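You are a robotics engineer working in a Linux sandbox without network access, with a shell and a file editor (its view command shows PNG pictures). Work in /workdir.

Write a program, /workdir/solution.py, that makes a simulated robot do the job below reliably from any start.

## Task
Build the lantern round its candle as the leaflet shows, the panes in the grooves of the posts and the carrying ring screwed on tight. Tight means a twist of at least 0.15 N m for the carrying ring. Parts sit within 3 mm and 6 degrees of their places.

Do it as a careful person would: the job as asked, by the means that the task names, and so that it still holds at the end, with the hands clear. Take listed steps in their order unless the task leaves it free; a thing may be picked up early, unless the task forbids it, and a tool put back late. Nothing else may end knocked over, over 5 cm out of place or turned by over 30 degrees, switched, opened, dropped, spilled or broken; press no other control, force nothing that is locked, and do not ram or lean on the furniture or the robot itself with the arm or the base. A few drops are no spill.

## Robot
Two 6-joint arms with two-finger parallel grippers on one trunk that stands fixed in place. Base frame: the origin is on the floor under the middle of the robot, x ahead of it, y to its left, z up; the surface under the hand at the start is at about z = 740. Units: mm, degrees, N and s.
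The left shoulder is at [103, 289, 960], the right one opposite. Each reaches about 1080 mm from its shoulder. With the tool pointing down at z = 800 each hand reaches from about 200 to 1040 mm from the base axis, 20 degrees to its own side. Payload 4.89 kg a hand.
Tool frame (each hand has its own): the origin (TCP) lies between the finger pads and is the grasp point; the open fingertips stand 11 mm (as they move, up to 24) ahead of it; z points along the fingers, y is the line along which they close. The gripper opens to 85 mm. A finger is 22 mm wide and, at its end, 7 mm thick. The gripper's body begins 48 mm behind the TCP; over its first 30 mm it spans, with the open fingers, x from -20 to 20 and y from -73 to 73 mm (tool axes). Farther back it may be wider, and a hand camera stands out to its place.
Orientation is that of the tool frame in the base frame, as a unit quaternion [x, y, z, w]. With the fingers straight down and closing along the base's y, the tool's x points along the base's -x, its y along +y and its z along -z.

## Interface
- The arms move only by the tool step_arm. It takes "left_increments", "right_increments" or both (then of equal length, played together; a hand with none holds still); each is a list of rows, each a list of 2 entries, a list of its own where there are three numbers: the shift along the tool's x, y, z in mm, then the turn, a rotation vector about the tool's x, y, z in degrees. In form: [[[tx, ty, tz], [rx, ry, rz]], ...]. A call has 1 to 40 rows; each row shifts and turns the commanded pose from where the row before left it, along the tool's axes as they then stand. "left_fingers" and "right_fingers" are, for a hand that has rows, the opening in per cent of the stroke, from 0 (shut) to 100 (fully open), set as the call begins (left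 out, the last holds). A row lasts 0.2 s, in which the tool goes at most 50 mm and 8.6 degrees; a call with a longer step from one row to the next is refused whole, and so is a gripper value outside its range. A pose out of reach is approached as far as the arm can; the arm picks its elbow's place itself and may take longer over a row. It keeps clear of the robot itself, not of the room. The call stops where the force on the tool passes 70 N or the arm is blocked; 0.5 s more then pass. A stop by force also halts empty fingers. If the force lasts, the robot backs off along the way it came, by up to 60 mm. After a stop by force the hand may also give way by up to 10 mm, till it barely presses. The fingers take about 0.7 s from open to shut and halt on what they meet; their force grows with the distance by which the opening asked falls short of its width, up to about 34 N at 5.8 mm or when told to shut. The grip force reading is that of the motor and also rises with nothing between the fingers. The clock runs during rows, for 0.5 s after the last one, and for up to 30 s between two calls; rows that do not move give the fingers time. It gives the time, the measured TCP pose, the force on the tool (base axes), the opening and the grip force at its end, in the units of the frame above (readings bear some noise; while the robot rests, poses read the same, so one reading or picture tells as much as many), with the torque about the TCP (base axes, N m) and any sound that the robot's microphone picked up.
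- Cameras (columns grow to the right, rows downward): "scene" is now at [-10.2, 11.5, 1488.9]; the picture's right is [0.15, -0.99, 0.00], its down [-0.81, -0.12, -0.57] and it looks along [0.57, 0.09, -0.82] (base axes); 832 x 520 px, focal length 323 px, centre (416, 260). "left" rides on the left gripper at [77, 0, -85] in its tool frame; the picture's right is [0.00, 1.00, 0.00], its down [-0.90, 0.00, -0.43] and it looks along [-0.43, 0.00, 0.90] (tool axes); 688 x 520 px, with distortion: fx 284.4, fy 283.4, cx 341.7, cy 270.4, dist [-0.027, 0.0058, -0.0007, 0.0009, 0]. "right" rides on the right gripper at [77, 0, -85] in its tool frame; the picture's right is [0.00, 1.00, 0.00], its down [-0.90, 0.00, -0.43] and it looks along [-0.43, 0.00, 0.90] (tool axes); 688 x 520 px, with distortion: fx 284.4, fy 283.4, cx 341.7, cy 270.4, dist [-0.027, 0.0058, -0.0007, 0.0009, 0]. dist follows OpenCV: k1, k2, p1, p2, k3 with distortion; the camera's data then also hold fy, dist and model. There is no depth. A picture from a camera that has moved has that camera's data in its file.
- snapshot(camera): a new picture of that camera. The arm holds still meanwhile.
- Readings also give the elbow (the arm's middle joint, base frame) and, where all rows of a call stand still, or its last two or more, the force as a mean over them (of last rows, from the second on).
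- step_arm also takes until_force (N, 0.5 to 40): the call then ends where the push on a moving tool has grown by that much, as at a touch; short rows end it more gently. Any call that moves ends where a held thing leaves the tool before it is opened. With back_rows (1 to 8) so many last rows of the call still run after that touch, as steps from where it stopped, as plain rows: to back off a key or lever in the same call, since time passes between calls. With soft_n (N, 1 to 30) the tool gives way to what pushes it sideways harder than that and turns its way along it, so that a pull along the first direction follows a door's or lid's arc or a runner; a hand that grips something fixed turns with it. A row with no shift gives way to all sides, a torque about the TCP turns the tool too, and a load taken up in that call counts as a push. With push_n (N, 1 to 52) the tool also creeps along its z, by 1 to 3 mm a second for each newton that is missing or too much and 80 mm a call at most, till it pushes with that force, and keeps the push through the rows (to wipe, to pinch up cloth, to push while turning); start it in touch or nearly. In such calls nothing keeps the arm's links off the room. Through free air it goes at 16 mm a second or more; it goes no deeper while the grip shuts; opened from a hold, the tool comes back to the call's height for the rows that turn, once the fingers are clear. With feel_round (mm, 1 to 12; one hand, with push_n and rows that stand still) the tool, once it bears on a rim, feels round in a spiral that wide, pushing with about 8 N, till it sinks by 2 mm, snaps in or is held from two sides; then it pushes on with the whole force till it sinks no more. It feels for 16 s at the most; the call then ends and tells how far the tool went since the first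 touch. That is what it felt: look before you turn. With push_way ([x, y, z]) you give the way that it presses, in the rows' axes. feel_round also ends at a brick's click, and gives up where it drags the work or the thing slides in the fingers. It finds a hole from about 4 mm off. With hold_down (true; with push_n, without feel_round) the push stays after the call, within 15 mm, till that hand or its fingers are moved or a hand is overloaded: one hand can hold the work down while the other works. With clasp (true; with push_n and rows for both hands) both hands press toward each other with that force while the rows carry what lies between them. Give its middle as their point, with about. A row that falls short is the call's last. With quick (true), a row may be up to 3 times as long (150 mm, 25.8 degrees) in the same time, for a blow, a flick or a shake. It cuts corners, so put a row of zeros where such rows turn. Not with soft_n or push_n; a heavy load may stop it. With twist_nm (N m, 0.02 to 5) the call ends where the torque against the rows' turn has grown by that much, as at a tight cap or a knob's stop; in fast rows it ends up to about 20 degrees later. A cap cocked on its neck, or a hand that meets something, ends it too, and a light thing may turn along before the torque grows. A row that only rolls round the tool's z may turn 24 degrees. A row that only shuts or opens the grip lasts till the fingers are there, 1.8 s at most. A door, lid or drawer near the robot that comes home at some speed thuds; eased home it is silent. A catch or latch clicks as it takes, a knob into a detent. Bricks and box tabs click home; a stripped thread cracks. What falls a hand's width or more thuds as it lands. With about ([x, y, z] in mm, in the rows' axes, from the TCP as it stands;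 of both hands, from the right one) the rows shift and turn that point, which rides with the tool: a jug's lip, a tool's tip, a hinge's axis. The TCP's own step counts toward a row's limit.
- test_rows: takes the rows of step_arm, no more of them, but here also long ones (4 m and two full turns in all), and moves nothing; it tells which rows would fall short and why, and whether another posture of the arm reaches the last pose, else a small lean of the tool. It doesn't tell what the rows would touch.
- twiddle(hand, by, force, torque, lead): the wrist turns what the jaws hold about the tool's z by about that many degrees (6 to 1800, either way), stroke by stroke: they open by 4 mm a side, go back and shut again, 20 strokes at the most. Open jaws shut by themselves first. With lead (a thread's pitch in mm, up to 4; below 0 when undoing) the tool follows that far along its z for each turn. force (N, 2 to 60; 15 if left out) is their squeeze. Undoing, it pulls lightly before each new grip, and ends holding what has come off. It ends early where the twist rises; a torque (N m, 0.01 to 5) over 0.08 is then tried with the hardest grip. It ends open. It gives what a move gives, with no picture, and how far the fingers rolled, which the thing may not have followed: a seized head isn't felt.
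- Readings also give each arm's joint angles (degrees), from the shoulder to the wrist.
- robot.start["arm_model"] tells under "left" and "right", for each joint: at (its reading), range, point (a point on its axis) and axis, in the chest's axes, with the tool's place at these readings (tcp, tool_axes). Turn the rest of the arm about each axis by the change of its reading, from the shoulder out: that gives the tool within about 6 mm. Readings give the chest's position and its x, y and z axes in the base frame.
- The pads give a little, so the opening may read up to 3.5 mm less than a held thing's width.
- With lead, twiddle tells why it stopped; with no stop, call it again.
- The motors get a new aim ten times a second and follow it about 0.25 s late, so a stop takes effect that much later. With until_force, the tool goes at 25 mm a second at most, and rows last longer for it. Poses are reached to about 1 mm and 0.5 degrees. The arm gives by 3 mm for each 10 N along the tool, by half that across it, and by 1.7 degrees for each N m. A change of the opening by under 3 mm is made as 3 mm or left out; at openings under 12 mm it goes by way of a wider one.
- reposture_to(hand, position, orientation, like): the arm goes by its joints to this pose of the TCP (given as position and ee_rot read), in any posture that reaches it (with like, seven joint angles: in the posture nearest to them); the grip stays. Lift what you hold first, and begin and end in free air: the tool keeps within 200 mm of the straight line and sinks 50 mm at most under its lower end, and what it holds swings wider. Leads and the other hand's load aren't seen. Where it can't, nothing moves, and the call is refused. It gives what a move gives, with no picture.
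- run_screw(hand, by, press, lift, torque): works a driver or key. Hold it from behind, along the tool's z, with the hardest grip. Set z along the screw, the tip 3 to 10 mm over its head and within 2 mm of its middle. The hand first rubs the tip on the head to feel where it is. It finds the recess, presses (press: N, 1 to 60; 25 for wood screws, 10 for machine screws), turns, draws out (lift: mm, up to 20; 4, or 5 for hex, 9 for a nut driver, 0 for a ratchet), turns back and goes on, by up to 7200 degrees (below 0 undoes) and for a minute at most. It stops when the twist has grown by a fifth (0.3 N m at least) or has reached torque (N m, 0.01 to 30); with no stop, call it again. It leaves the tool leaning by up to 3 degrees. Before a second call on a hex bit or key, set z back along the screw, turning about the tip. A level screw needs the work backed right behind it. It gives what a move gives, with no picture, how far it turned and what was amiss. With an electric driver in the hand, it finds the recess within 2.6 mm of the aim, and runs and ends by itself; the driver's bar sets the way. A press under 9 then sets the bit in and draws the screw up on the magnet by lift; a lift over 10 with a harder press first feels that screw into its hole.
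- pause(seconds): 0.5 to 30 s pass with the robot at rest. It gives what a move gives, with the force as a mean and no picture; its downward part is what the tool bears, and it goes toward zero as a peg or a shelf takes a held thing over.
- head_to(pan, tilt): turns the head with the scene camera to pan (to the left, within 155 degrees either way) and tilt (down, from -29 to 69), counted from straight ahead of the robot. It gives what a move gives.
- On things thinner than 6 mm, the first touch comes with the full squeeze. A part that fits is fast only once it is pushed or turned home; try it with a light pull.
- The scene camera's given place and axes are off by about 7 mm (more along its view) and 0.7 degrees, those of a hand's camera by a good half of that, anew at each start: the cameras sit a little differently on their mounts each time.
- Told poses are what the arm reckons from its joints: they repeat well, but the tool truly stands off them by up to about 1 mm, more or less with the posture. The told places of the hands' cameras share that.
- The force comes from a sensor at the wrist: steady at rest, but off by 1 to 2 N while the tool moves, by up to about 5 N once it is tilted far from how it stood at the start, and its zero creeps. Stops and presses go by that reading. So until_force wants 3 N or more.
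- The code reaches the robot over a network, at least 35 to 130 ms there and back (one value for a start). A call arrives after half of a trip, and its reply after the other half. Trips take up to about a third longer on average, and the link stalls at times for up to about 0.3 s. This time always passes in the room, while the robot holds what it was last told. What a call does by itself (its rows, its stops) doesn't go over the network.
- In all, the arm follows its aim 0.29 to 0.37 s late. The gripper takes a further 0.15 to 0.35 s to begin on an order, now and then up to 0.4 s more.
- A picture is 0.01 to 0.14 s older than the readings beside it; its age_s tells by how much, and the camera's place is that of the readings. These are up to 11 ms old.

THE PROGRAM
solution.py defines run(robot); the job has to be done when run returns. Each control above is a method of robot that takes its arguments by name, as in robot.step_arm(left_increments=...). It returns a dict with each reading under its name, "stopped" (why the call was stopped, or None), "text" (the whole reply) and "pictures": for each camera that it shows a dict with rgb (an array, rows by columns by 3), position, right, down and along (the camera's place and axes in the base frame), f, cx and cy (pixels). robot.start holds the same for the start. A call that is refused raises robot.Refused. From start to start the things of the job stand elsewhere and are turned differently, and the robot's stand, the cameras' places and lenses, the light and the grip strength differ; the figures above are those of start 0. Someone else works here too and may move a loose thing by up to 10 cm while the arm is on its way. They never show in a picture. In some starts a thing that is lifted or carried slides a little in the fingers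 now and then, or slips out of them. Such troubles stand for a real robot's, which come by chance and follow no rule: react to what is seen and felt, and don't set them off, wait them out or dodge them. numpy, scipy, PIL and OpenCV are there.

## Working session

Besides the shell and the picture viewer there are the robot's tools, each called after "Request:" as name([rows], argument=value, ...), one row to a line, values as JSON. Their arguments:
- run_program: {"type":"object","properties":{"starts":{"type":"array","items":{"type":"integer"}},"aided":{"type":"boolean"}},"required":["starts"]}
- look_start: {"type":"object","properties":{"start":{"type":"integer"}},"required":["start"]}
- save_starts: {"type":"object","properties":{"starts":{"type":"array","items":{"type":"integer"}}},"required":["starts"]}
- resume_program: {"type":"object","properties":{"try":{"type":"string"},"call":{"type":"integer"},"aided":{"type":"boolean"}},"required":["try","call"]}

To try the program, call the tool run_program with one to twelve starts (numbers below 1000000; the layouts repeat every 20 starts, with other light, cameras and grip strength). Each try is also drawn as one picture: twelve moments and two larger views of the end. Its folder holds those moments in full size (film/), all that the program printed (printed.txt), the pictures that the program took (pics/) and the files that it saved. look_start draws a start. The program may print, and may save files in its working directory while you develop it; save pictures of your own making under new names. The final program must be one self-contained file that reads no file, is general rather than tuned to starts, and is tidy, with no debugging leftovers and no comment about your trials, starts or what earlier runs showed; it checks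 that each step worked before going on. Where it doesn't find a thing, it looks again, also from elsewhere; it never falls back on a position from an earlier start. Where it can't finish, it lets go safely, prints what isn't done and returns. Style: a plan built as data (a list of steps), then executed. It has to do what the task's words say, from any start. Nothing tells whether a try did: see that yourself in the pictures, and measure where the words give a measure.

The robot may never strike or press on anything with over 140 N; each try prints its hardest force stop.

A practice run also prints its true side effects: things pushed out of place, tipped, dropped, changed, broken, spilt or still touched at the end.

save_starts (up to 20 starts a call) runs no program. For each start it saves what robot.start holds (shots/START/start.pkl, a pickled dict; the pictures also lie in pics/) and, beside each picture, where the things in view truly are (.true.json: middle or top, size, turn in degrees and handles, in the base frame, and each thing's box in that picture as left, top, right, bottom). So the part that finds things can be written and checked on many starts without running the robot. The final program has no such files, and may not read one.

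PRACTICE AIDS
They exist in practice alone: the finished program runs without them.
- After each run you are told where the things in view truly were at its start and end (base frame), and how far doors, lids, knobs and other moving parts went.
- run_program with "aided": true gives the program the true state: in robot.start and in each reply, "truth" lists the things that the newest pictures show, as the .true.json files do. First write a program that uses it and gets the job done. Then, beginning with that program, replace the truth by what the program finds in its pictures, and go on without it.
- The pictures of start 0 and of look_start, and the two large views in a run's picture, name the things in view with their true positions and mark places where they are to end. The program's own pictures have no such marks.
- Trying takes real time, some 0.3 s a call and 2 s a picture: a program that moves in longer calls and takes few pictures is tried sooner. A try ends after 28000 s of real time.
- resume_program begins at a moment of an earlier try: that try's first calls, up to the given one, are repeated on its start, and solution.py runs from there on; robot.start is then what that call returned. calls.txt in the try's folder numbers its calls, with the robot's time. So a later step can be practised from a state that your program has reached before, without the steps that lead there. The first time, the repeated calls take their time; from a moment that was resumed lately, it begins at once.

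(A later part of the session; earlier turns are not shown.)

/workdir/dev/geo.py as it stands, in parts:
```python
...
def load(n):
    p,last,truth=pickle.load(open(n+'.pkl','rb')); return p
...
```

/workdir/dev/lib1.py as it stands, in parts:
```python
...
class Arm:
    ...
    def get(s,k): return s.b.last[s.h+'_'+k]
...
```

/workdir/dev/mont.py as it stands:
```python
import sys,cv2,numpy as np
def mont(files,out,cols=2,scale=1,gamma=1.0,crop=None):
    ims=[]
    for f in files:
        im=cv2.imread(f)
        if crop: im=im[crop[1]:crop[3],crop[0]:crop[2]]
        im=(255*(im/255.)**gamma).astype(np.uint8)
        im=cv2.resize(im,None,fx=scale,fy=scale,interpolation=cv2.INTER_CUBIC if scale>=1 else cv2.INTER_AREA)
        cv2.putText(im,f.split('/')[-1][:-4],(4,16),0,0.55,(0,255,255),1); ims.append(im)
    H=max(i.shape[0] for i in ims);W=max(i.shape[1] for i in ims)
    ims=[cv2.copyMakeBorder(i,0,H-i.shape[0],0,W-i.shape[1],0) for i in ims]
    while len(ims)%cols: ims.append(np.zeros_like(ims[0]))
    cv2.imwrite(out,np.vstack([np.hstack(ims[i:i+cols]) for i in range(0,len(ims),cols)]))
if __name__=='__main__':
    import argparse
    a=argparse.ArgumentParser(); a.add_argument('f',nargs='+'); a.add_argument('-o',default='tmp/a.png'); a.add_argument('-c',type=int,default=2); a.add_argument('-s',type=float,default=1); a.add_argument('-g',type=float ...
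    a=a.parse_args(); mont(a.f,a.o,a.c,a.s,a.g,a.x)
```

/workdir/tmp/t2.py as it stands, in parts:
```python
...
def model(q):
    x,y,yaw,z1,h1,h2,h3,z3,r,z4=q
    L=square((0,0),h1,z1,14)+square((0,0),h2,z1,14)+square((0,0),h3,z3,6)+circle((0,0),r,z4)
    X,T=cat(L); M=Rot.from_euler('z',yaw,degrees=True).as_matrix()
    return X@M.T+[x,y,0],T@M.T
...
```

View /workdir/tmp/a.png

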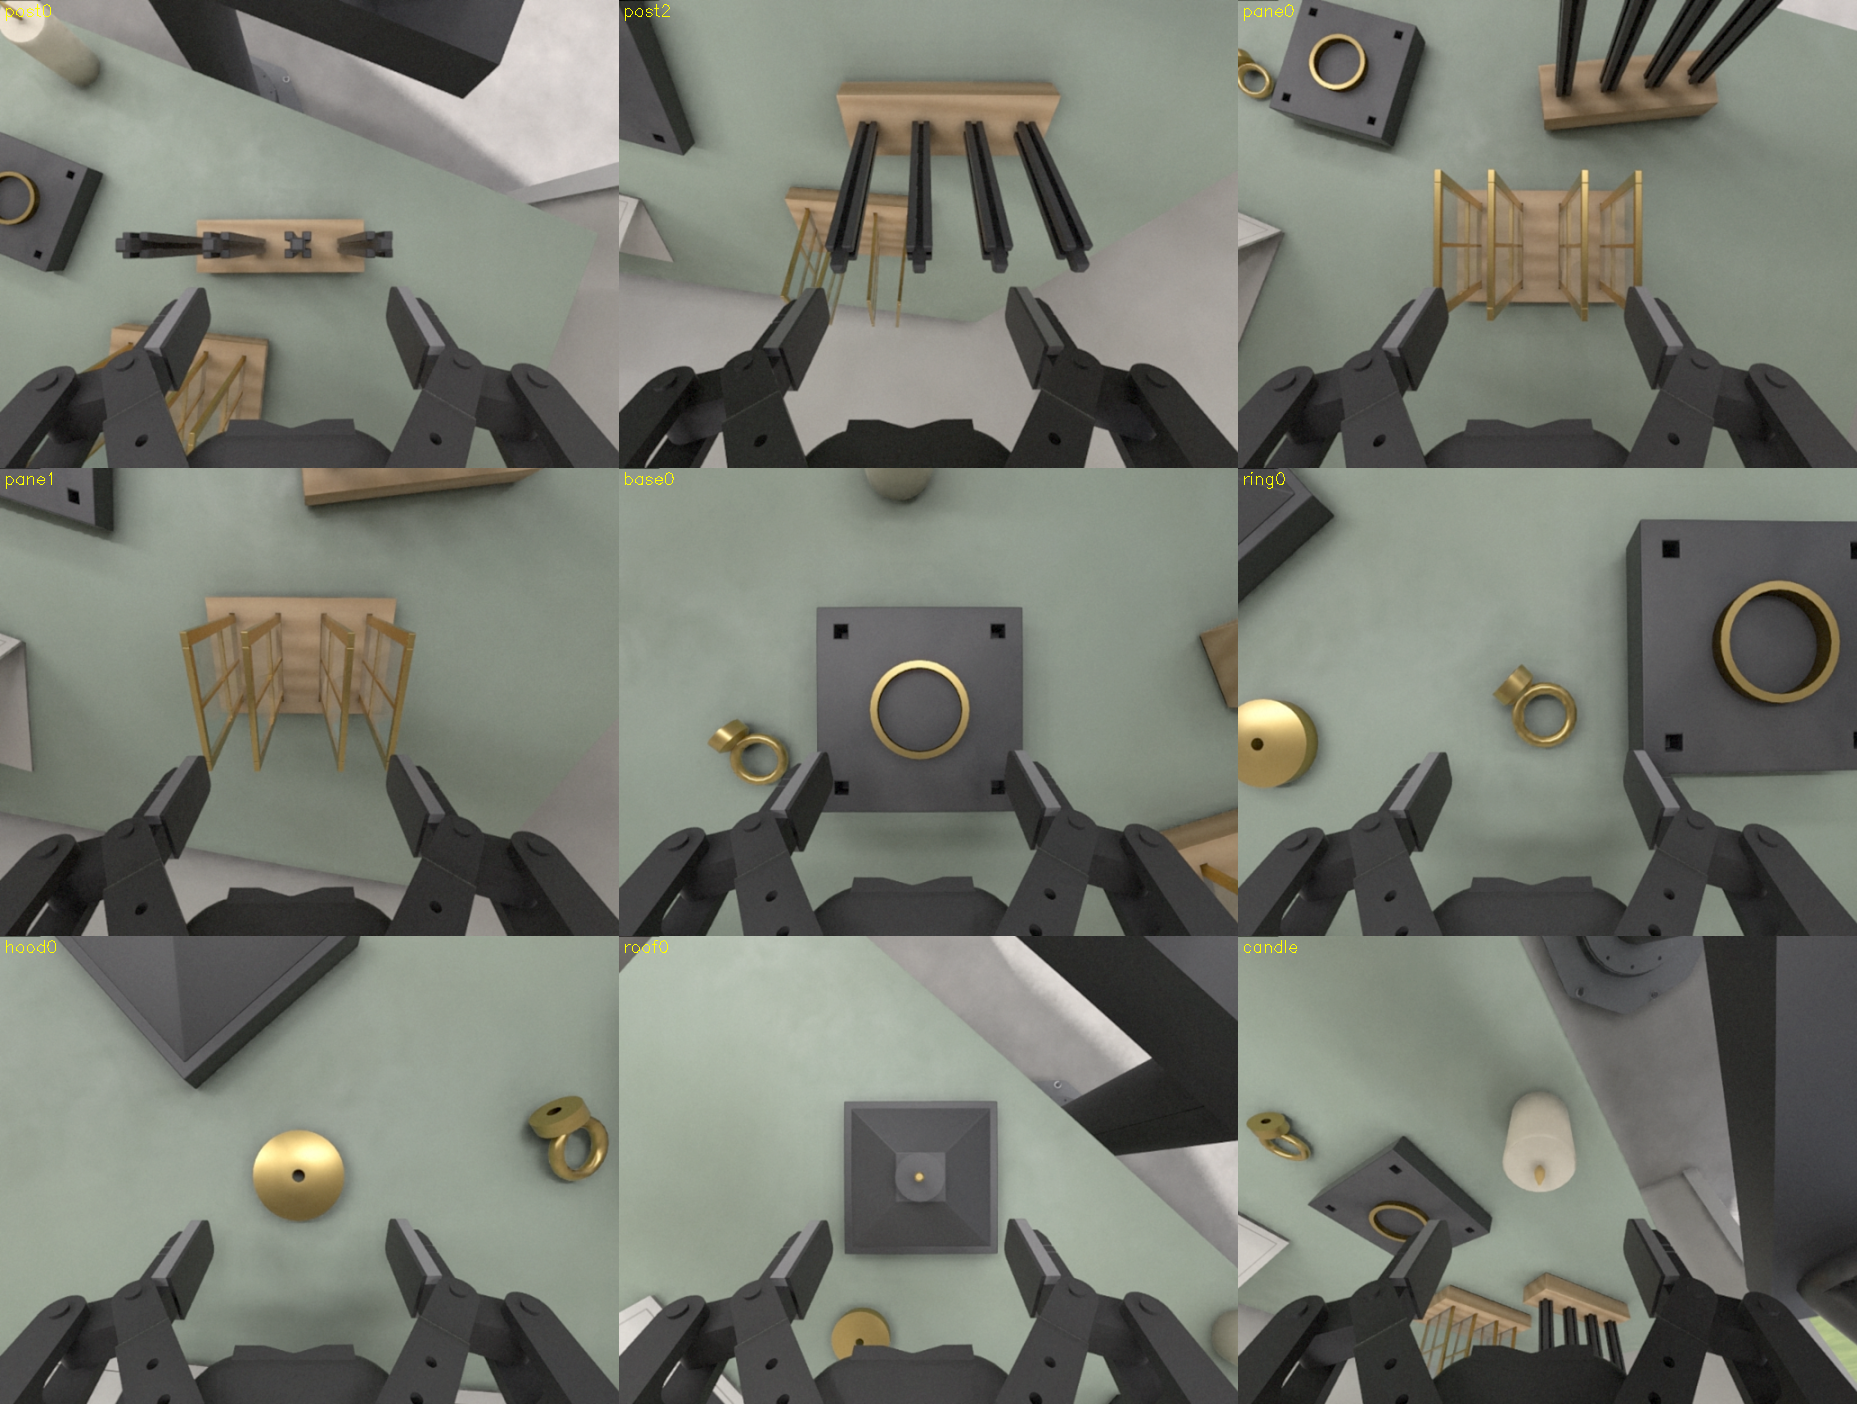

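View /workdir/tmp/b.png

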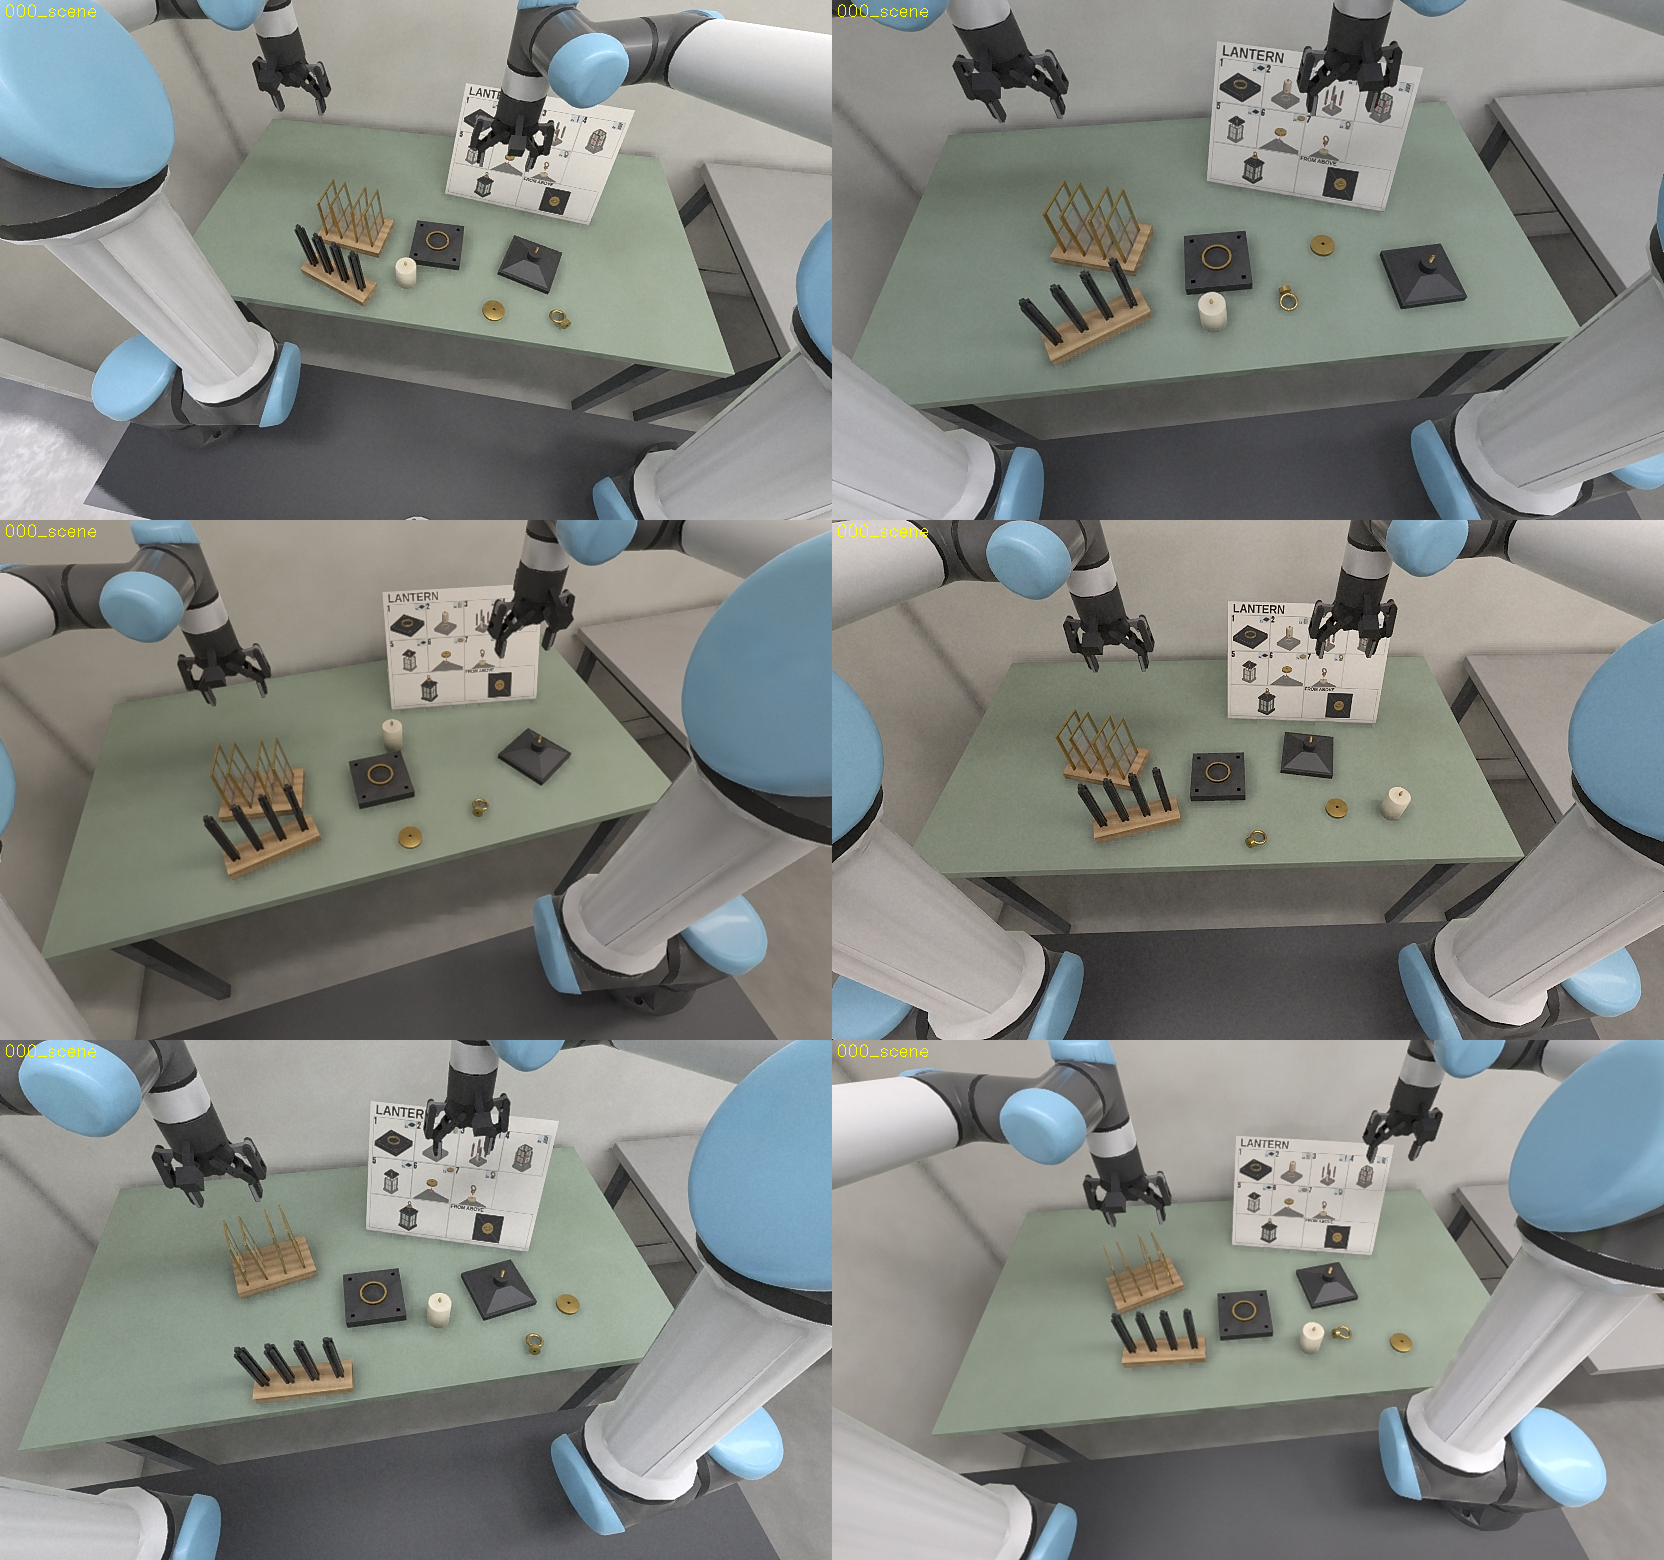

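```bash
cd /workdir; python3 dev/mont.py runs/008_start1/{n0r,n1s,n0b,p4}.png runs/010_start1/{under,r2}.png -c 3 -s 0.9 -g 0.6 -o tmp/a.png; ls runs/01[1-5]_start1/*.png | tr '\n' ' '; python3 - <<'E'
import json,glob,pickle
for s in range(20):
    t=json.load(open(glob.glob(f'shots/{s}/pics/*scene*.true.json')[0]))['things']
    d=pickle.load(open(f'shots/{s}/start.pkl','rb'))
    g=lambda n:[(x['centre'][:2],x['yaw']) for x in t if x['name']==n]
    print(s,g('leaflet'),g('lantern base'),[x['size'] for x in t if x['name']=='leaflet'],d['chest position'],d['head pan, tilt'],round(d['pictures']['scene']['f']))
E
```

```text
runs/011_start1/a.png runs/011_start1/b.png runs/011_start1/film.png runs/011_start1/h0.png runs/011_start1/h1.png runs/011_start1/h2.png runs/011_start1/h3.png runs/011_start1/h4.png runs/011_start1/ring0.png runs/011_start1/ring1.png runs/011_start1/ring2.png runs/011_start1/ring3.png runs/012_start1/a.png runs/012_start1/b.png runs/012_start1/c.png runs/012_start1/d.png runs/012_start1/film.png runs/012_start1/ring0.png runs/012_start1/ring1.png runs/012_start1/ring2.png runs/013_start1/a.png runs/013_start1/b.png runs/013_start1/c.png runs/013_start1/d.png runs/013_start1/film.png runs/013_start1/ring0.png runs/013_start1/ring1.png runs/013_start1/ring2.png runs/014_start1/a.png runs/014_start1/b.png runs/014_start1/bl.png runs/014_start1/c.png runs/014_start1/d.png runs/014_start1/film.png runs/015_start1/a.png runs/015_start1/b.png runs/015_start1/film.png 0 [([760.0, -153.0], -96.0)] [([490.0, 100.0], -90.0)] [[420.0, 193.0, 265.0]] [0.0, 0.1, 960.0] [8.6, 55.0] 323
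1 [([810.0, -168.0], -98.0)] [([540.0, 50.0], -90.0)] [[420.0, 193.0, 265.0]] [-0.1, -0.0, 959.9] [9.1, 55.9] 341
2 [([754.0, -221.0], -109.0)] [([490.0, 0.0], -90.0)] [[420.0, 193.0, 265.0]] [0.2, -0.1, 960.0] [-6.7, 56.0] 427
3 [([897.0, -408.0], -99.0)] [([590.0, -100.0], -90.0)] [[420.0, 193.0, 265.0]] [0.0, -0.0, 960.0] [-15.3, 51.4] 394
4 [([833.0, -190.0], -94.0)] [([540.0, 50.0], -90.0)] [[420.0, 193.0, 265.0]] [0.1, -0.3, 960.0] [-1.7, 54.4] 373
5 [([735.0, -230.0], -109.0)] [([490.0, 0.0], -90.0)] [[420.0, 193.0, 265.0]] [-0.0, -0.1, 959.9] [-8.5, 57.0] 386
6 [([809.0, -263.0], -101.0)] [([490.0, -50.0], -90.0)] [[420.0, 193.0, 265.0]] [0.0, -0.0, 960.0] [-5.0, 52.8] 344
7 [] [([590.0, 0.0], -90.0)] [] [-0.1, 0.1, 960.1] [0.2, 50.6] 328
8 [] [([640.0, 50.0], -90.0)] [] [0.0, 0.0, 959.9] [5.7, 47.9] 332
9 [([795.0, -207.0], -102.0)] [([490.0, 0.0], -90.0)] [[420.0, 193.0, 265.0]] [0.0, -0.2, 960.0] [3.4, 56.2] 343
10 [([793.0, -356.0], -110.0)] [([490.0, -50.0], -90.0)] [[420.0, 193.0, 265.0]] [0.0, -0.0, 960.0] [-10.8, 56.1] 379
11 [([812.0, -182.0], -99.0)] [([540.0, 0.0], -90.0)] [[420.0, 193.0, 265.0]] [0.1, -0.0, 959.9] [-3.1, 54.8] 406
12 [([742.0, -320.0], -107.0)] [([490.0, -50.0], -90.0)] [[420.0, 193.0, 265.0]] [-0.0, 0.2, 959.9] [-10.7, 55.8] 356
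13 [([854.0, -188.0], -102.0)] [([540.0, 100.0], -90.0)] [[420.0, 193.0, 265.0]] [0.0, -0.1, 960.0] [3.3, 52.7] 401
14 [([789.0, -183.0], -106.0)] [([540.0, 50.0], -90.0)] [[420.0, 193.0, 265.0]] [-0.0, 0.1, 960.0] [1.9, 55.3] 408
15 [([790.0, -155.0], -99.0)] [([490.0, 100.0], -90.0)] [[420.0, 193.0, 265.0]] [-0.0, 0.2, 960.0] [0.9, 52.9] 369
16 [([869.0, -296.0], -102.0)] [([640.0, 50.0], -90.0)] [[420.0, 193.0, 265.0]] [0.1, 0.1, 960.0] [4.8, 48.8] 382
17 [([864.0, -420.0], -98.0)] [([590.0, -100.0], -90.0)] [[420.0, 193.0, 265.0]] [-0.2, -0.0, 959.9] [-23.2, 60.6] 424
18 [] [([590.0, -50.0], -90.0)] [] [0.0, -0.0, 960.0] [0.1, 51.6] 373
19 [([801.0, -206.0], -99.0)] [([490.0, 50.0], -90.0)] [[420.0, 193.0, 265.0]] [0.0, 0.0, 959.9] [7.4, 56.2] 388
```

View /workdir/tmp/a.png

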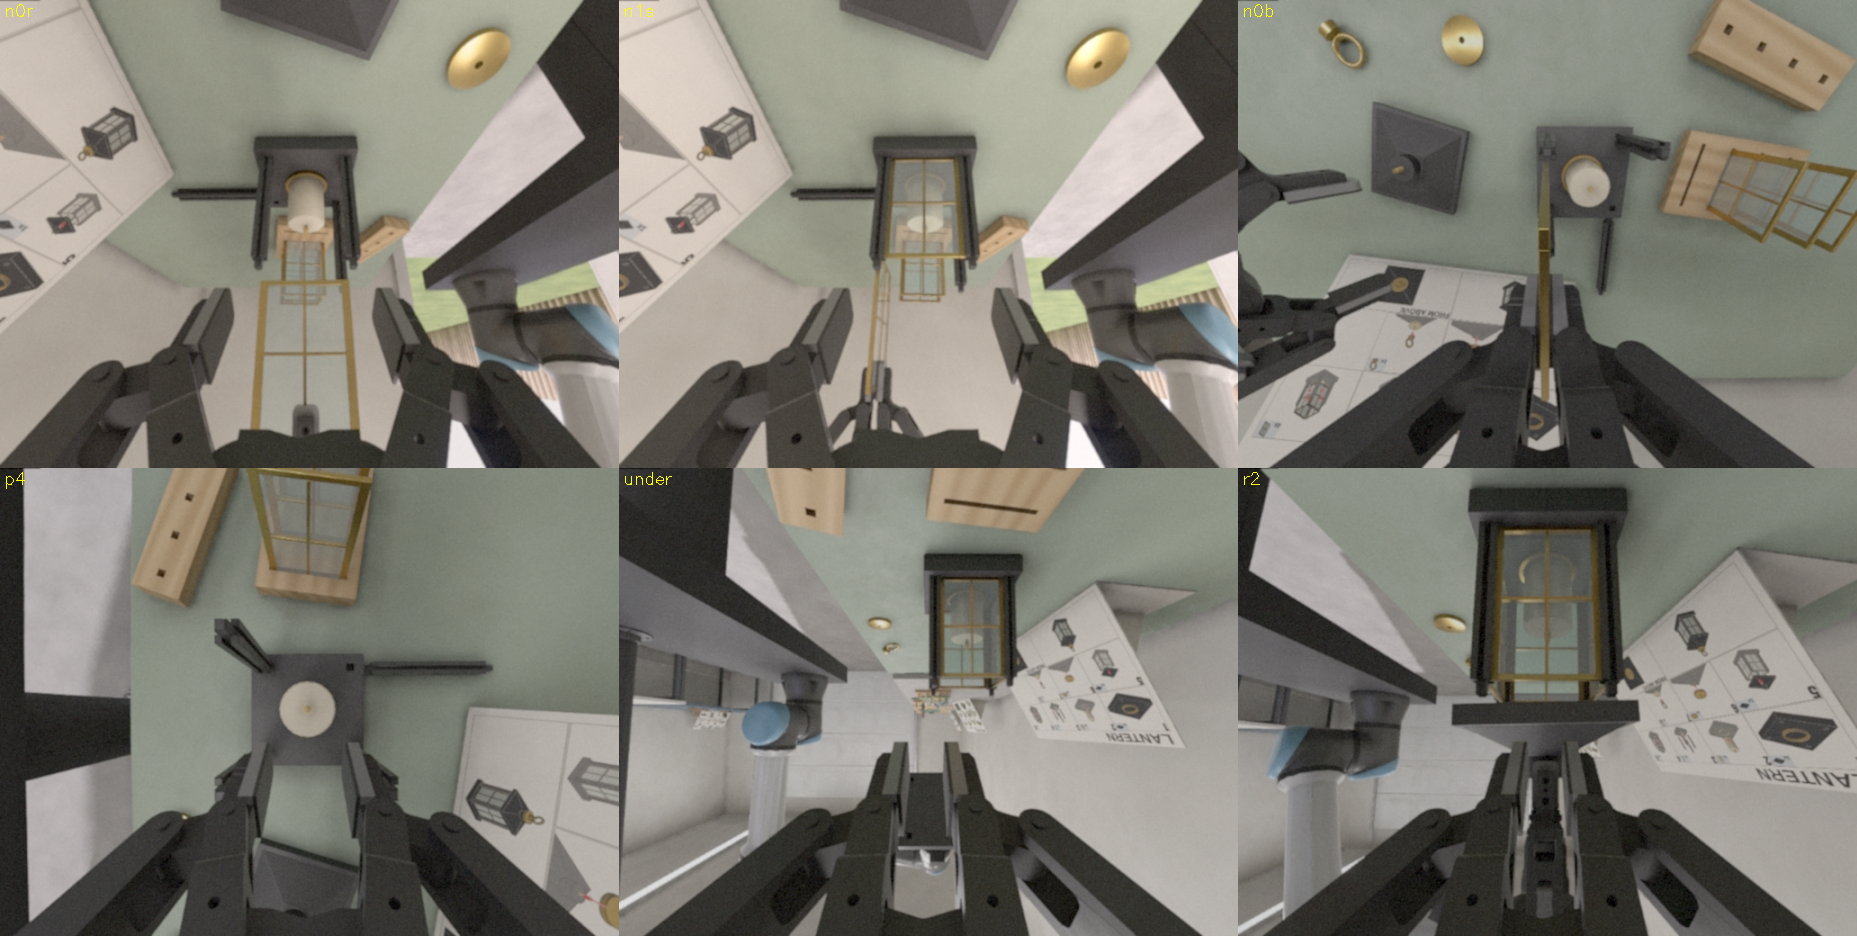

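```bash
mkdir -p /workdir/src; cd /workdir; cat > src/a_geometry.py <<'E'
"""Builds the lantern: candle, posts, panes, roof, vent hood and carrying ring.

Every part is a small solid model. It is found by its colour, measured by fitting the
model's edges to the hand cameras' pictures, and set in place by touch.
Units: mm, degrees, N. Poses are 4 x 4 matrices in the robot's base frame.
"""
import itertools
from dataclasses import dataclass

import cv2
import numpy as np
from scipy.spatial import ConvexHull
from scipy.spatial.transform import Rotation

RANDOM = np.random.default_rng(0)
UP = np.array([0.0, 0.0, 1.0])


class Trouble(Exception):
    """A move or a check failed; the step is looked at afresh and tried again."""


# ---------------------------------------------------------------- poses

def shift(x=0.0, y=0.0, z=0.0):
    pose = np.eye(4)
    pose[:3, 3] = x, y, z
    return pose


def turn(x=0.0, y=0.0, z=0.0):
    """The pose of a rotation vector."""
    pose = np.eye(4)
    pose[:3, :3] = cv2.Rodrigues(np.radians([x, y, z]))[0]
    return pose


def nudge(six):
    """The pose of a shift and a rotation vector."""
    return shift(*six[:3]) @ turn(*six[3:])


def rotation_vector(pose):
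    return Rotation.from_matrix(pose[..., :3, :3]).as_rotvec(degrees=True)


def inverse(pose):
    return np.linalg.inv(pose)


def moved(pose, points):
    """Points carried by a pose, or by each of a stack of poses."""
    return points @ np.swapaxes(pose[..., :3, :3], -1, -2) + pose[..., None, :3, 3]


def length(vector):
    return np.linalg.norm(vector, axis=-1)


def unit(vector):
    return vector / np.maximum(length(vector)[..., None], 1e-9)


def angle(a, b):
    return np.degrees(np.arccos(np.clip((unit(a) * unit(b)).sum(-1), -1, 1)))


def heading(vector):
    return np.degrees(np.arctan2(vector[1], vector[0]))


def wrapped(degrees):
    return (degrees + 180) % 360 - 180


DOWN = turn(y=180)


# ---------------------------------------------------------------- boxes, for keeping clear

def box(x, y, z):
    """A box from its three ranges: a pose whose axes are scaled to its half sizes."""
    ranges = np.array([x, y, z], float)
    return shift(*ranges.mean(1)) @ np.diag([*np.ptp(ranges, axis=1) / 2, 1])


def centred(x, y, z):
    """A box of width x and y round the z axis, over the range z."""
    return box((-x / 2, x / 2), (-y / 2, y / 2), z)


def corners(cuboid):
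    return moved(cuboid, np.array(list(itertools.product((-1.0, 1.0), repeat=3))))


def grown(boxes, margin):
    boxes = np.array(boxes, float)
    boxes[..., :3, :3] *= 1 + margin / np.linalg.norm(boxes[..., :3, :3], axis=-2, keepdims=True)
    return boxes


def clearance(first, second, far=60.0):
    """The least gap between two sets of boxes, up to far; below 0 where they overlap."""
    a, b = np.reshape(first, (-1, 4, 4)), np.reshape(second, (-1, 4, 4))
    spans = np.abs(a[:, None, :3, :3]).sum(-1) + np.abs(b[None, :, :3, :3]).sum(-1)
    apart = a[:, None, :3, 3] - b[None, :, :3, 3]
    i, j = np.nonzero((np.abs(apart) - spans).max(-1) < far)
    if not len(i):
        return far
    edges = np.concatenate([a[i, :3, :3], b[j, :3, :3]], 2)
    faces = unit(edges.transpose(0, 2, 1))
    crossed = np.cross(faces[:, :3, None], faces[:, None, 3:]).reshape(-1, 9, 3)
    crossed = np.where(length(crossed)[..., None] > 1e-3, unit(crossed), faces[:, :1])
    axes = np.concatenate([faces, crossed], 1)
    gaps = np.abs(axes @ apart[i, j, :, None])[..., 0] - np.abs(axes @ edges).sum(-1)
    return min(far, gaps.max(1).min())


# ---------------------------------------------------------------- shapes, for seeing

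class Solid:
    """A convex piece of one colour."""

    def __init__(self, colour, points):
        self.colour, self.points = colour, np.asarray(points, float)
        self.hull = ConvexHull(self.points)
        self.planes = np.unique(self.hull.equations.round(5), axis=0)

    def holds(self, points):
        return (points @ self.planes[:, :3].T + self.planes[:, 3] < 0).all(-1)

    def hides(self, eye, points):
        """Which points lie behind or inside this piece, seen from eye."""
        near = self.planes[:, :3] @ eye + self.planes[:, 3] + 0.2
        far = points @ self.planes[:, :3].T + self.planes[:, 3] + 0.2
        cut = near / np.where(near == far, 1e-9, near - far)
        enters = np.where(near > 0, np.where(far > 0, 2, cut), 0).max(1)
        leaves = np.where((near <= 0) & (far > 0), cut, 1).min(1)
        return enters < leaves

    def edges(self):
        """The two ends and the two face normals of each edge."""
        normals = self.hull.equations[:, :3]
        for i, neighbours in enumerate(self.hull.neighbors):
            for k, j in enumerate(neighbours):
                if j > i and normals[i] @ normals[j] < 0.9999:
                    yield *self.points[np.delete(self.hull.simplices[i], k)], normals[i], normals[j]

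    def skin(self, per_mm2):
        """Points strewn over the surface, and their normals."""
        triangles = self.points[self.hull.simplices]
        areas = length(np.cross(triangles[:, 1] - triangles[:, 0], triangles[:, 2] - triangles[:, 0]))
        which = RANDOM.choice(len(areas), int(self.hull.area * per_mm2) + 1, p=areas / areas.sum())
        mix = RANDOM.dirichlet([1, 1, 1], len(which))
        return (mix[:, None] @ triangles[which])[:, 0], self.hull.equations[which, :3]


def circle(radius, z, sides=36):
    a = np.radians(np.arange(sides) * 360 / sides)
    return np.c_[radius * np.cos(a), radius * np.sin(a), np.full(sides, z)]


def rectangle(x, y, z):
    return np.array([[x, y, 2 * z], [-x, y, 2 * z], [-x, -y, 2 * z], [x, -y, 2 * z]]) / 2


def block(colour, cuboid):
    return Solid(colour, corners(cuboid))


def lathed(colour, *profile):
    """A round piece from (radius, height) pairs."""
    return Solid(colour, np.vstack([circle(radius, z) for radius, z in profile]))


def hoop(colour, radius, section, pose=np.eye(4), pieces=24):
    """A ring round the pose's z axis; section lists (outward, upward) points of its wall."""
    wall = np.array([(radius + out, 0, up) for out, up in section], float)
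    cuts = [moved(pose @ turn(z=k * 360 / pieces), wall) for k in range(pieces + 1)]
    return [Solid(colour, np.vstack(pair)) for pair in itertools.pairwise(cuts)]


class Shape:
    """Solids, the outlines of holes in their upper faces, and boxes that wrap it all."""

    def __init__(self, solids, boxes, holes=(), pitch=2.0):
        self.solids, self.boxes = solids, np.array(boxes)
        self.points = np.vstack([solid.points for solid in solids])
        self.middle = (self.points.min(0) + self.points.max(0)) / 2
        self.radius = length(self.points - self.middle).max()
        lines = [(*edge, solid.colour) for solid in solids for edge in solid.edges()]
        lines += [(a, b, UP, UP, HOLE) for hole in holes for a, b in zip(hole, np.roll(hole, 1, 0))]
        samples = []
        for a, b, one, other, colour in lines:
            count = max(1, round(length(b - a) / pitch))
            samples += [(a + (b - a) * (k + 0.5) / count, unit(b - a), one, other, [colour] * 3)
                        for k in range(count)]
        at, along, one, other, colour = np.array(samples).transpose(1, 0, 2)
        flush = self.holds(at + 0.3 * unit(one - other) + 0.01 * (one + other) * 0) \
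            | self.holds(at - 0.3 * unit(one - other))
        real = (colour[:, 0] == HOLE) | self.holds(at + 0.3 * (one + other)) | ~flush
        self.edge = at[real], along[real], one[real], other[real], colour[real, 0].astype(int)
        density = 900 / sum(solid.hull.area for solid in solids)
        skins = [(*solid.skin(density), solid.colour) for solid in solids]
        at, normal = (np.vstack([skin[k] for skin in skins]) for k in (0, 1))
        colour = np.concatenate([[skin[2]] * len(skin[0]) for skin in skins])
        bare = RANDOM.permutation(np.flatnonzero(~self.holds(at + 0.3 * normal)))
        self.skin = at[bare], normal[bare], colour[bare]

    def holds(self, points):
        return np.any([solid.holds(points) for solid in self.solids], 0)
E
python3 dev/mont.py shots/{7,8,18,17}/pics/000_scene.png -c 2 -s 0.9 -g 0.8 -o tmp/b.png
```

```text
(no output)
```

View /workdir/tmp/b.png

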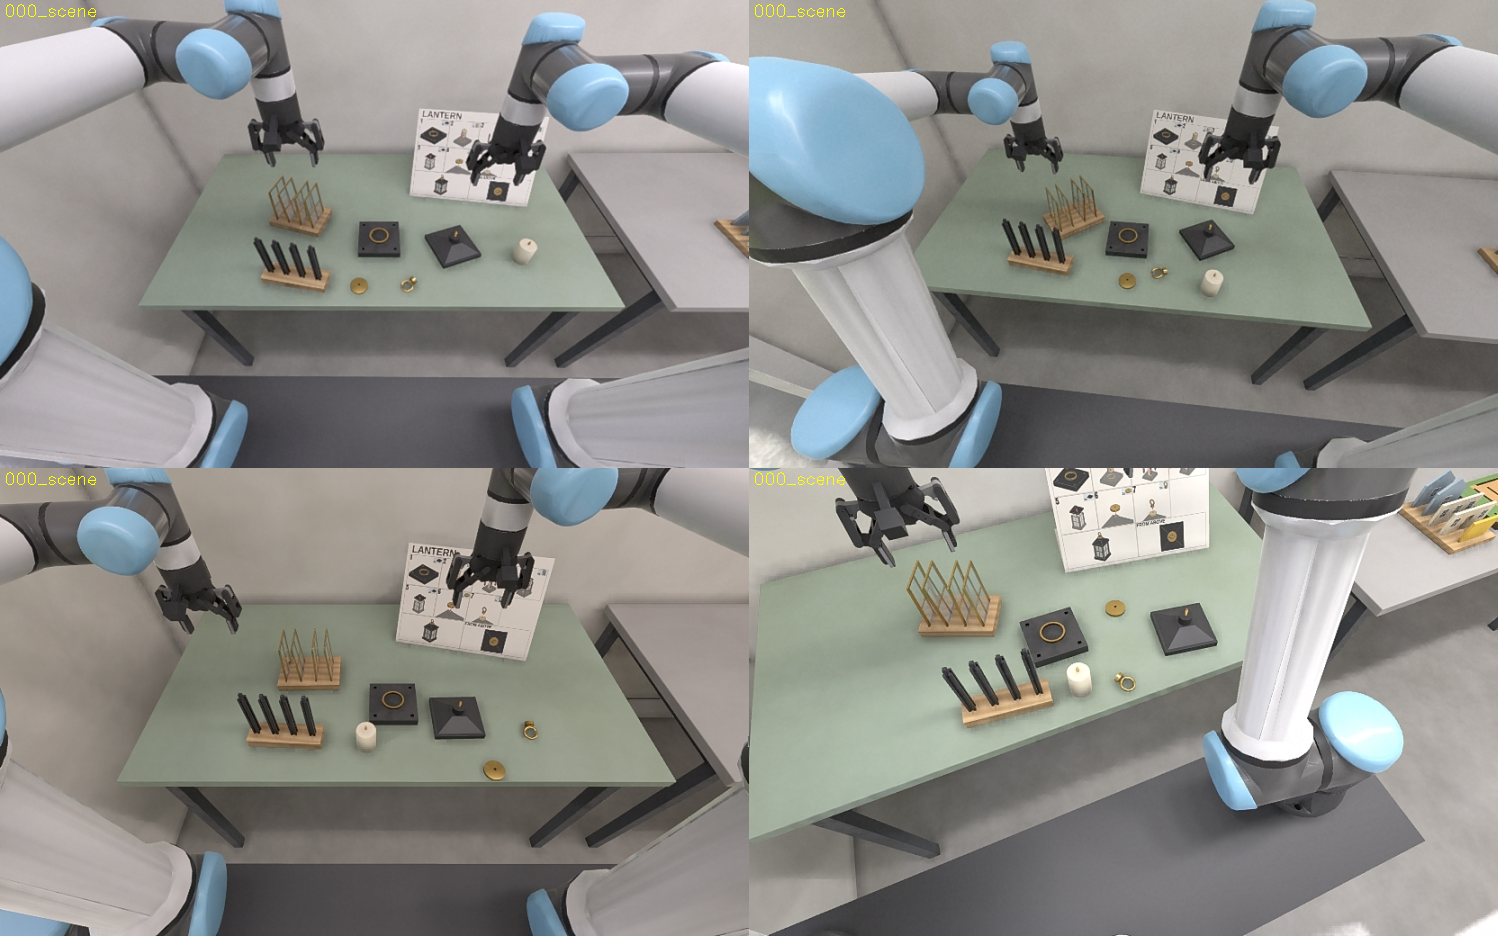

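```bash
cd /workdir; sed -i 's/ + 0.01 \* (one + other) \* 0) \\/) \\/' src/a_geometry.py
cat > src/b_models.py <<'E'


# ---------------------------------------------------------------- the lantern kit

GREEN, IRON, BRASS, WOOD, PALE, HOLE = range(6)
CORNERS = list(itertools.product((-50, 50), repeat=2))
POST_SLOTS = (-72, -24, 24, 72)
PANE_SLOTS = (-66, -22, 22, 66)

BASE = Shape(
    [block(IRON, centred(132, 132, (0, 26))),
     *hoop(BRASS, 25.8, itertools.product((0, 4.8), (26, 34)))],
    [centred(132, 132, (0, 26)), centred(60, 60, (26, 34))],
    [rectangle(9.5, 9.5, 26) + (x, y, 0) for x, y in CORNERS])

CANDLE = Shape(
    [lathed(PALE, (25, 0), (25, 72)), lathed(BRASS, (2, 74), (3.5, 80), (1, 88))],
    [centred(48, 48, (0, 72)), centred(6, 6, (72, 89))])

POST = Shape(
    [block(IRON, centred(8, 8, (0, 164)))]
    + [block(IRON, shift(x * 5.3, y * 5.3) @ centred(5.4, 5.4, (12, 152)))
       for x, y in itertools.product((-1, 1), repeat=2)],
    [centred(16, 16, (12, 152)), centred(8, 8, (0, 164))])

PANE = Shape(
    [block(BRASS, shift(x) @ centred(7, 4, (0, 139))) for x in (-41.5, 41.5)]
    + [block(BRASS, centred(76, 4, z)) for z in ((0, 7), (132, 139))]
    + [block(BRASS, centred(3, 3, (7, 132))), block(BRASS, centred(76, 3, (68, 71)))],
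    [centred(90, 4, (0, 139))])

ROOF = Shape(
    [block(IRON, centred(132, 132, (0, 14))),
     Solid(IRON, np.vstack([rectangle(120, 120, 14), rectangle(38, 38, 40)])),
     lathed(IRON, (17, 40), (17, 58)), lathed(BRASS, (3, 58), (3, 77))],
    [centred(132, 132, (0, 14)), centred(110, 110, (14, 23)), centred(84, 84, (23, 32)),
     centred(56, 56, (32, 40)), centred(34, 34, (40, 58)), centred(6, 6, (58, 77))])

HOOD = Shape(
    [lathed(BRASS, (26, 0), (26, 6), (18, 9), (9, 10.6), (3.5, 11))],
    [centred(50, 50, (0, 11))], [circle(3.5, 11, 12)])

EYE = shift(z=28.5) @ turn(x=90)
RING = Shape(
    [lathed(BRASS, (11.5, 0), (11.5, 10)), *hoop(BRASS, 15, circle(3.5, 0, 12)[:, :2], EYE)],
    [centred(22, 22, (0, 10)), centred(37, 7, (10, 47))], pitch=3.0)

POST_HOLDER = Shape([block(WOOD, centred(190, 60, (0, 28)))], [centred(190, 60, (0, 28))])
PANE_HOLDER = Shape([block(WOOD, centred(120, 180, (0, 24)))], [centred(120, 180, (0, 24))])

SHEET = shift(-96) @ turn(y=27)
LEAFLET = Shape(
    [block(PALE, SHEET @ centred(3, 420, (0, 297)))],
    [SHEET @ centred(10, 424, (0, 300)), box((0, 100), (-212, 212), (0, 200))], pitch=6.0)
E
cat > src/c_vision.py <<'E'


# ---------------------------------------------------------------- seeing

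@dataclass(eq=False)
class Thing:
    name: str
    shape: Shape
    pose: np.ndarray = None

    @property
    def middle(self):
        return moved(self.pose, self.shape.middle[None])[0]

    @property
    def boxes(self):
        return self.pose @ self.shape.boxes

    def hides(self, eye, points):
        """Which points this thing covers, seen from eye."""
        back = inverse(self.pose)
        eye, points = moved(back, eye[None])[0], moved(back, points)
        rays, to_middle = unit(points - eye), self.shape.middle - eye
        near = np.flatnonzero(length(np.cross(rays, to_middle)) < self.shape.radius)
        hidden = np.zeros(len(points), bool)
        for solid in self.shape.solids:
            if len(near):
                hidden[near] = solid.hides(eye, points[near])
                near = near[~hidden[near]]
        return hidden


class Camera:
    """What a camera's true place differs by from the told one."""

    def __init__(self):
        self.pose = np.eye(4)


class Picture:
    def __init__(self, data, camera):
        left, _, right = np.linalg.svd(np.array([data['right'], data['down'], data['along']]).T)
        self.told = shift(*data['position'])
        self.told[:3, :3] = left @ right
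        self.camera, self.trim = camera, np.eye(4)
        self.focal = np.array([data['f'], data.get('fy', data['f'])])
        self.centre = np.array([data['cx'], data['cy']])
        self.lens = np.array(data.get('dist', np.zeros(5)), float)
        self.rgb = cv2.GaussianBlur(np.asarray(data['rgb'], np.float32), (0, 0), 0.6)
        self.blind = np.zeros(self.rgb.shape[:2], np.float32)

    @property
    def pose(self):
        return self.told @ self.camera.pose @ self.trim

    @property
    def eye(self):
        return self.pose[:3, 3]

    def project(self, points):
        seen = (points - self.eye) @ self.pose[:3, :3]
        flat = np.clip(seen[..., :2] / np.maximum(seen[..., 2:], 1.0), -3, 3)
        x, y = flat[..., 0], flat[..., 1]
        k1, k2, p1, p2, k3 = self.lens
        r = x * x + y * y
        radial = 1 + r * (k1 + r * (k2 + r * k3))
        bent = np.stack([x * radial + 2 * p1 * x * y + p2 * (r + 2 * x * x),
                         y * radial + 2 * p2 * x * y + p1 * (r + 2 * y * y)], -1)
        return bent * self.focal + self.centre

    def on_level(self, pixels, z):
        """Where the rays through these pixels meet the level z."""
        flat = (np.reshape(pixels, (-1, 1, 2)) - self.centre) / self.focal
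        flat = cv2.undistortPoints(flat, np.eye(3), self.lens)[:, 0]
        rays = np.c_[flat, np.ones(len(flat))] @ self.pose[:3, :3].T
        return self.eye + rays * ((z - self.eye[2]) / np.minimum(rays[:, 2], -1e-3))[:, None]


def sample(image, pixels, outside=0.0):
    """The image's values at pixels, an array of rows by columns by 2."""
    return cv2.remap(image, pixels.astype(np.float32), None, cv2.INTER_LINEAR,
                     borderMode=cv2.BORDER_CONSTANT, borderValue=outside)


def visible_edges(picture, thing, others):
    """Points on the thing's edges that the picture should show, with their directions."""
    at, along, one, other, colour = thing.shape.edge
    view = moved(inverse(thing.pose), picture.eye[None]) - at
    facing = [(normal * view).sum(1) > 0 for normal in (one, other)]
    outline = facing[0] != facing[1]
    crease = facing[0] & facing[1] & (((one * other).sum(1) < 0.7) | (colour == HOLE))
    which = np.flatnonzero(outline | crease)
    points = moved(thing.pose, at[which])
    if len(which):
        keep = sample(picture.blind, picture.project(points)[None], 1.0)[0] < 0.01
        for cover in {thing, *others}:
            keep[keep] = ~cover.hides(picture.eye, points[keep])
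        which, points = which[keep], points[keep]
    turned = thing.pose[:3, :3].T
    return points, along[which] @ turned, (one + other)[which] @ turned, outline[which], colour[which]


def find_edges(picture, edges, reach):
    """For each edge point: pixels per mm across the edge, pixels to the edge seen, its clarity."""
    points, along, outward, outline, colour = edges
    pixels = picture.project(points)
    slopes = (picture.project(points[:, None] + 0.1 * np.eye(3)) - pixels[:, None]) / 0.1
    tangent = unit((along[:, :, None] * slopes).sum(1))
    normal = tangent[:, ::-1] * (1, -1)
    normal *= np.where(((outward[:, :, None] * slopes).sum(1) * normal).sum(1) < 0, -1, 1)[:, None]
    steps = np.arange(-np.ceil(2 * reach) - 2, np.ceil(2 * reach) + 2.1, 0.5)
    lines = pixels[:, None] + steps[:, None] * normal[:, None]
    profile = sum(sample(picture.rgb, lines + k * tangent[:, None]) for k in (-1, 0, 1)) / 3
    rise = length(profile[:, 3:] - profile[:, :-3])
    steps = steps[:-3] + 0.75
    before, here, after = rise[:, :-2], rise[:, 1:-1], rise[:, 2:]
    peak = (here >= before) & (here > after)
    offsets = steps[1:-1] + 0.25 * (before - after) / np.minimum(before - 2 * here + after, -1e-6)
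    clarity = peak * here ** 2 / (here ** 2 + 12.0 ** 2)
    best = (clarity * here ** 0.5 * np.exp(-0.5 * (offsets / reach) ** 2)).argmax(1)
    rows = np.arange(len(points))
    return (slopes * normal[:, None]).sum(2), offsets[rows, best], clarity[rows, best]
E
cat > dev/t1.py <<'E'
import pickle,sys
src=''.join(open(f'/workdir/src/{n}.py').read() for n in ('a_geometry','b_models','c_vision'))
exec(src)
np.set_printoptions(suppress=True,precision=2,linewidth=200)
from scipy.optimize import least_squares
def load(n,cam):
    p,last,truth=pickle.load(open(n+'.pkl','rb')); P=Picture(p,cam); P.raw=p['rgb']; P.last=last; P.truth=truth; P.name=n
    return P
def overlay(P,things,s=3,crop=None,g=0.7):
    im=cv2.resize((255*(P.raw[...,::-1]/255.)**g).astype(np.uint8),None,fx=s,fy=s,interpolation=cv2.INTER_CUBIC)
    U=[]
    for t in things:
        e=visible_edges(P,t,things)
        u=(P.project(e[0])+.5)*s-.5; U.append(u)
        for q,o in zip(u,e[3]): cv2.circle(im,(int(round(q[0])),int(round(q[1]))),1,(0,0,255) if o else (255,128,0),-1)
    if crop:
        U=np.vstack(U); c=(U.min(0)+U.max(0))/2
        im=cv2.getRectSubPix(im,crop,(float(round(c[0]))+.5*((crop[0]+1)%2),float(round(c[1]))+.5*((crop[1]+1)%2)))
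    return im
def grid(ims,cols,out='/workdir/tmp/a.png'):
    H=max(i.shape[0] for i in ims);W=max(i.shape[1] for i in ims)
    ims=[cv2.copyMakeBorder(i,0,H-i.shape[0],0,W-i.shape[1],0) for i in ims]
    while len(ims)%cols: ims.append(np.zeros_like(ims[0]))
    cv2.imwrite(out,np.vstack([np.hstack(ims[i:i+cols]) for i in range(0,len(ims),cols)]))
E
cat > dev/t2.py <<'E'
exec(open('/workdir/dev/t1.py').read())
import time
cam=Camera(); cam.pose=nudge([3.3,1.17,-3.59,-0.21,0.48,0.39])
for n in 'post0 post1 post2 post3 pane0 pane1 pane2 base0 base1 base2 ring0 ring1 ring2 hood0 hood1 roof0 roof1 candle'.split():
    P=load('runs/003_start0/'+n,cam); print(n,P.eye,P.pose[:3,2],P.last['right_position'],P.last['left_position'])
base=Thing('base',BASE,shift(490,100,740)); roof=Thing('r',ROOF,shift(396,-238,740)@turn(z=132)); hood=Thing('h',HOOD,shift(541,-181,740)); candle=Thing('c',CANDLE,shift(310,84,740))
ring=Thing('ring',RING,shift(522,-19,748)@turn(z=46)@turn(y=102)@turn(z=90)@shift(z=-25))
t=time.time()
ims=[overlay(load('runs/003_start0/'+n,cam),[th],3,(620,620)) for n,th in [('base1',base),('roof1',roof),('hood1',hood),('candle',candle),('ring1',ring),('ring0',ring)]]
print(time.time()-t)
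grid(ims,3)
E
python3 dev/t2.py
```

```text
post0 [ 417.98  433.8  1058.89] [-0.01  0.01 -1.  ] [555.1, -75.3, 1102.9] [446.7, 442.4, 946.3]
post1 [ 381.03  367.09 1044.94] [ 0.4   0.17 -0.9 ] [555.4, -75.1, 1102.8] [452.9, 392.2, 956.3]
post2 [311.45 338.12 994.41] [ 0.76  0.31 -0.57] [555.4, -75.1, 1102.7] [414.7, 376.2, 955.8]
post3 [ 436.88  395.16 1045.75] [ 0.17 -0.39 -0.91] [555.3, -75.2, 1102.8] [461.4, 322.7, 957.0]
pane0 [ 622.44  368.02 1039.37] [-0.01  0.   -1.  ] [555.0, -75.3, 1102.9] [651.7, 372.7, 926.9]
pane1 [ 559.03  349.53 1026.55] [ 0.41  0.13 -0.9 ] [555.4, -75.1, 1102.7] [633.2, 367.8, 938.0]
pane2 [560.82 588.83 974.81] [ 0.22 -0.74 -0.64] [555.6, -74.6, 1102.7] [585.9, 485.3, 926.2]
base0 [490.96 103.3  929.7 ] [ 0.01  0.01 -1.  ] [522.5, 99.9, 814.5] [550.9, 450.2, 1100.1]
base1 [422.86 104.31 916.24] [ 0.42  0.   -0.91] [499.3, 99.7, 825.1] [550.9, 450.1, 1100.1]
base2 [416.92  54.4  902.64] [ 0.18  0.01 -0.98] [467.3, 50.3, 795.5] [550.8, 450.2, 1100.2]
ring0 [524.2  -16.11 896.09] [-0.    0.01 -1.  ] [554.9, -19.8, 781.5] [551.0, 450.0, 1100.1]
ring1 [451.74 -85.4  872.68] [ 0.45  0.46 -0.77] [521.7, -19.1, 804.7] [550.9, 450.1, 1100.1]
ring2 [590.42 -88.76 870.89] [-0.47  0.45 -0.76] [522.9, -19.6, 803.3] [550.8, 450.1, 1100.2]
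hood0 [ 542.25 -177.01  894.3 ] [ 0.01  0.01 -1.  ] [574.2, -180.4, 780.2] [550.7, 450.2, 1100.2]
hood1 [ 489.73 -262.35  870.19] [ 0.32  0.56 -0.76] [540.9, -181.3, 802.3] [550.8, 450.1, 1100.1]
roof0 [ 395.27 -233.35  974.88] [-0.01  0.01 -1.  ] [420.3, -215.4, 860.4] [550.8, 450.3, 1100.1]
roof1 [ 299.21 -321.28  901.32] [ 0.58  0.54 -0.61] [382.1, -251.6, 856.1] [550.8, 450.0, 1100.2]
candle [256.74  -3.68 947.81] [ 0.32  0.57 -0.76] [307.0, 77.9, 880.1] [550.8, 450.1, 1100.2]
0.13821125030517578
```

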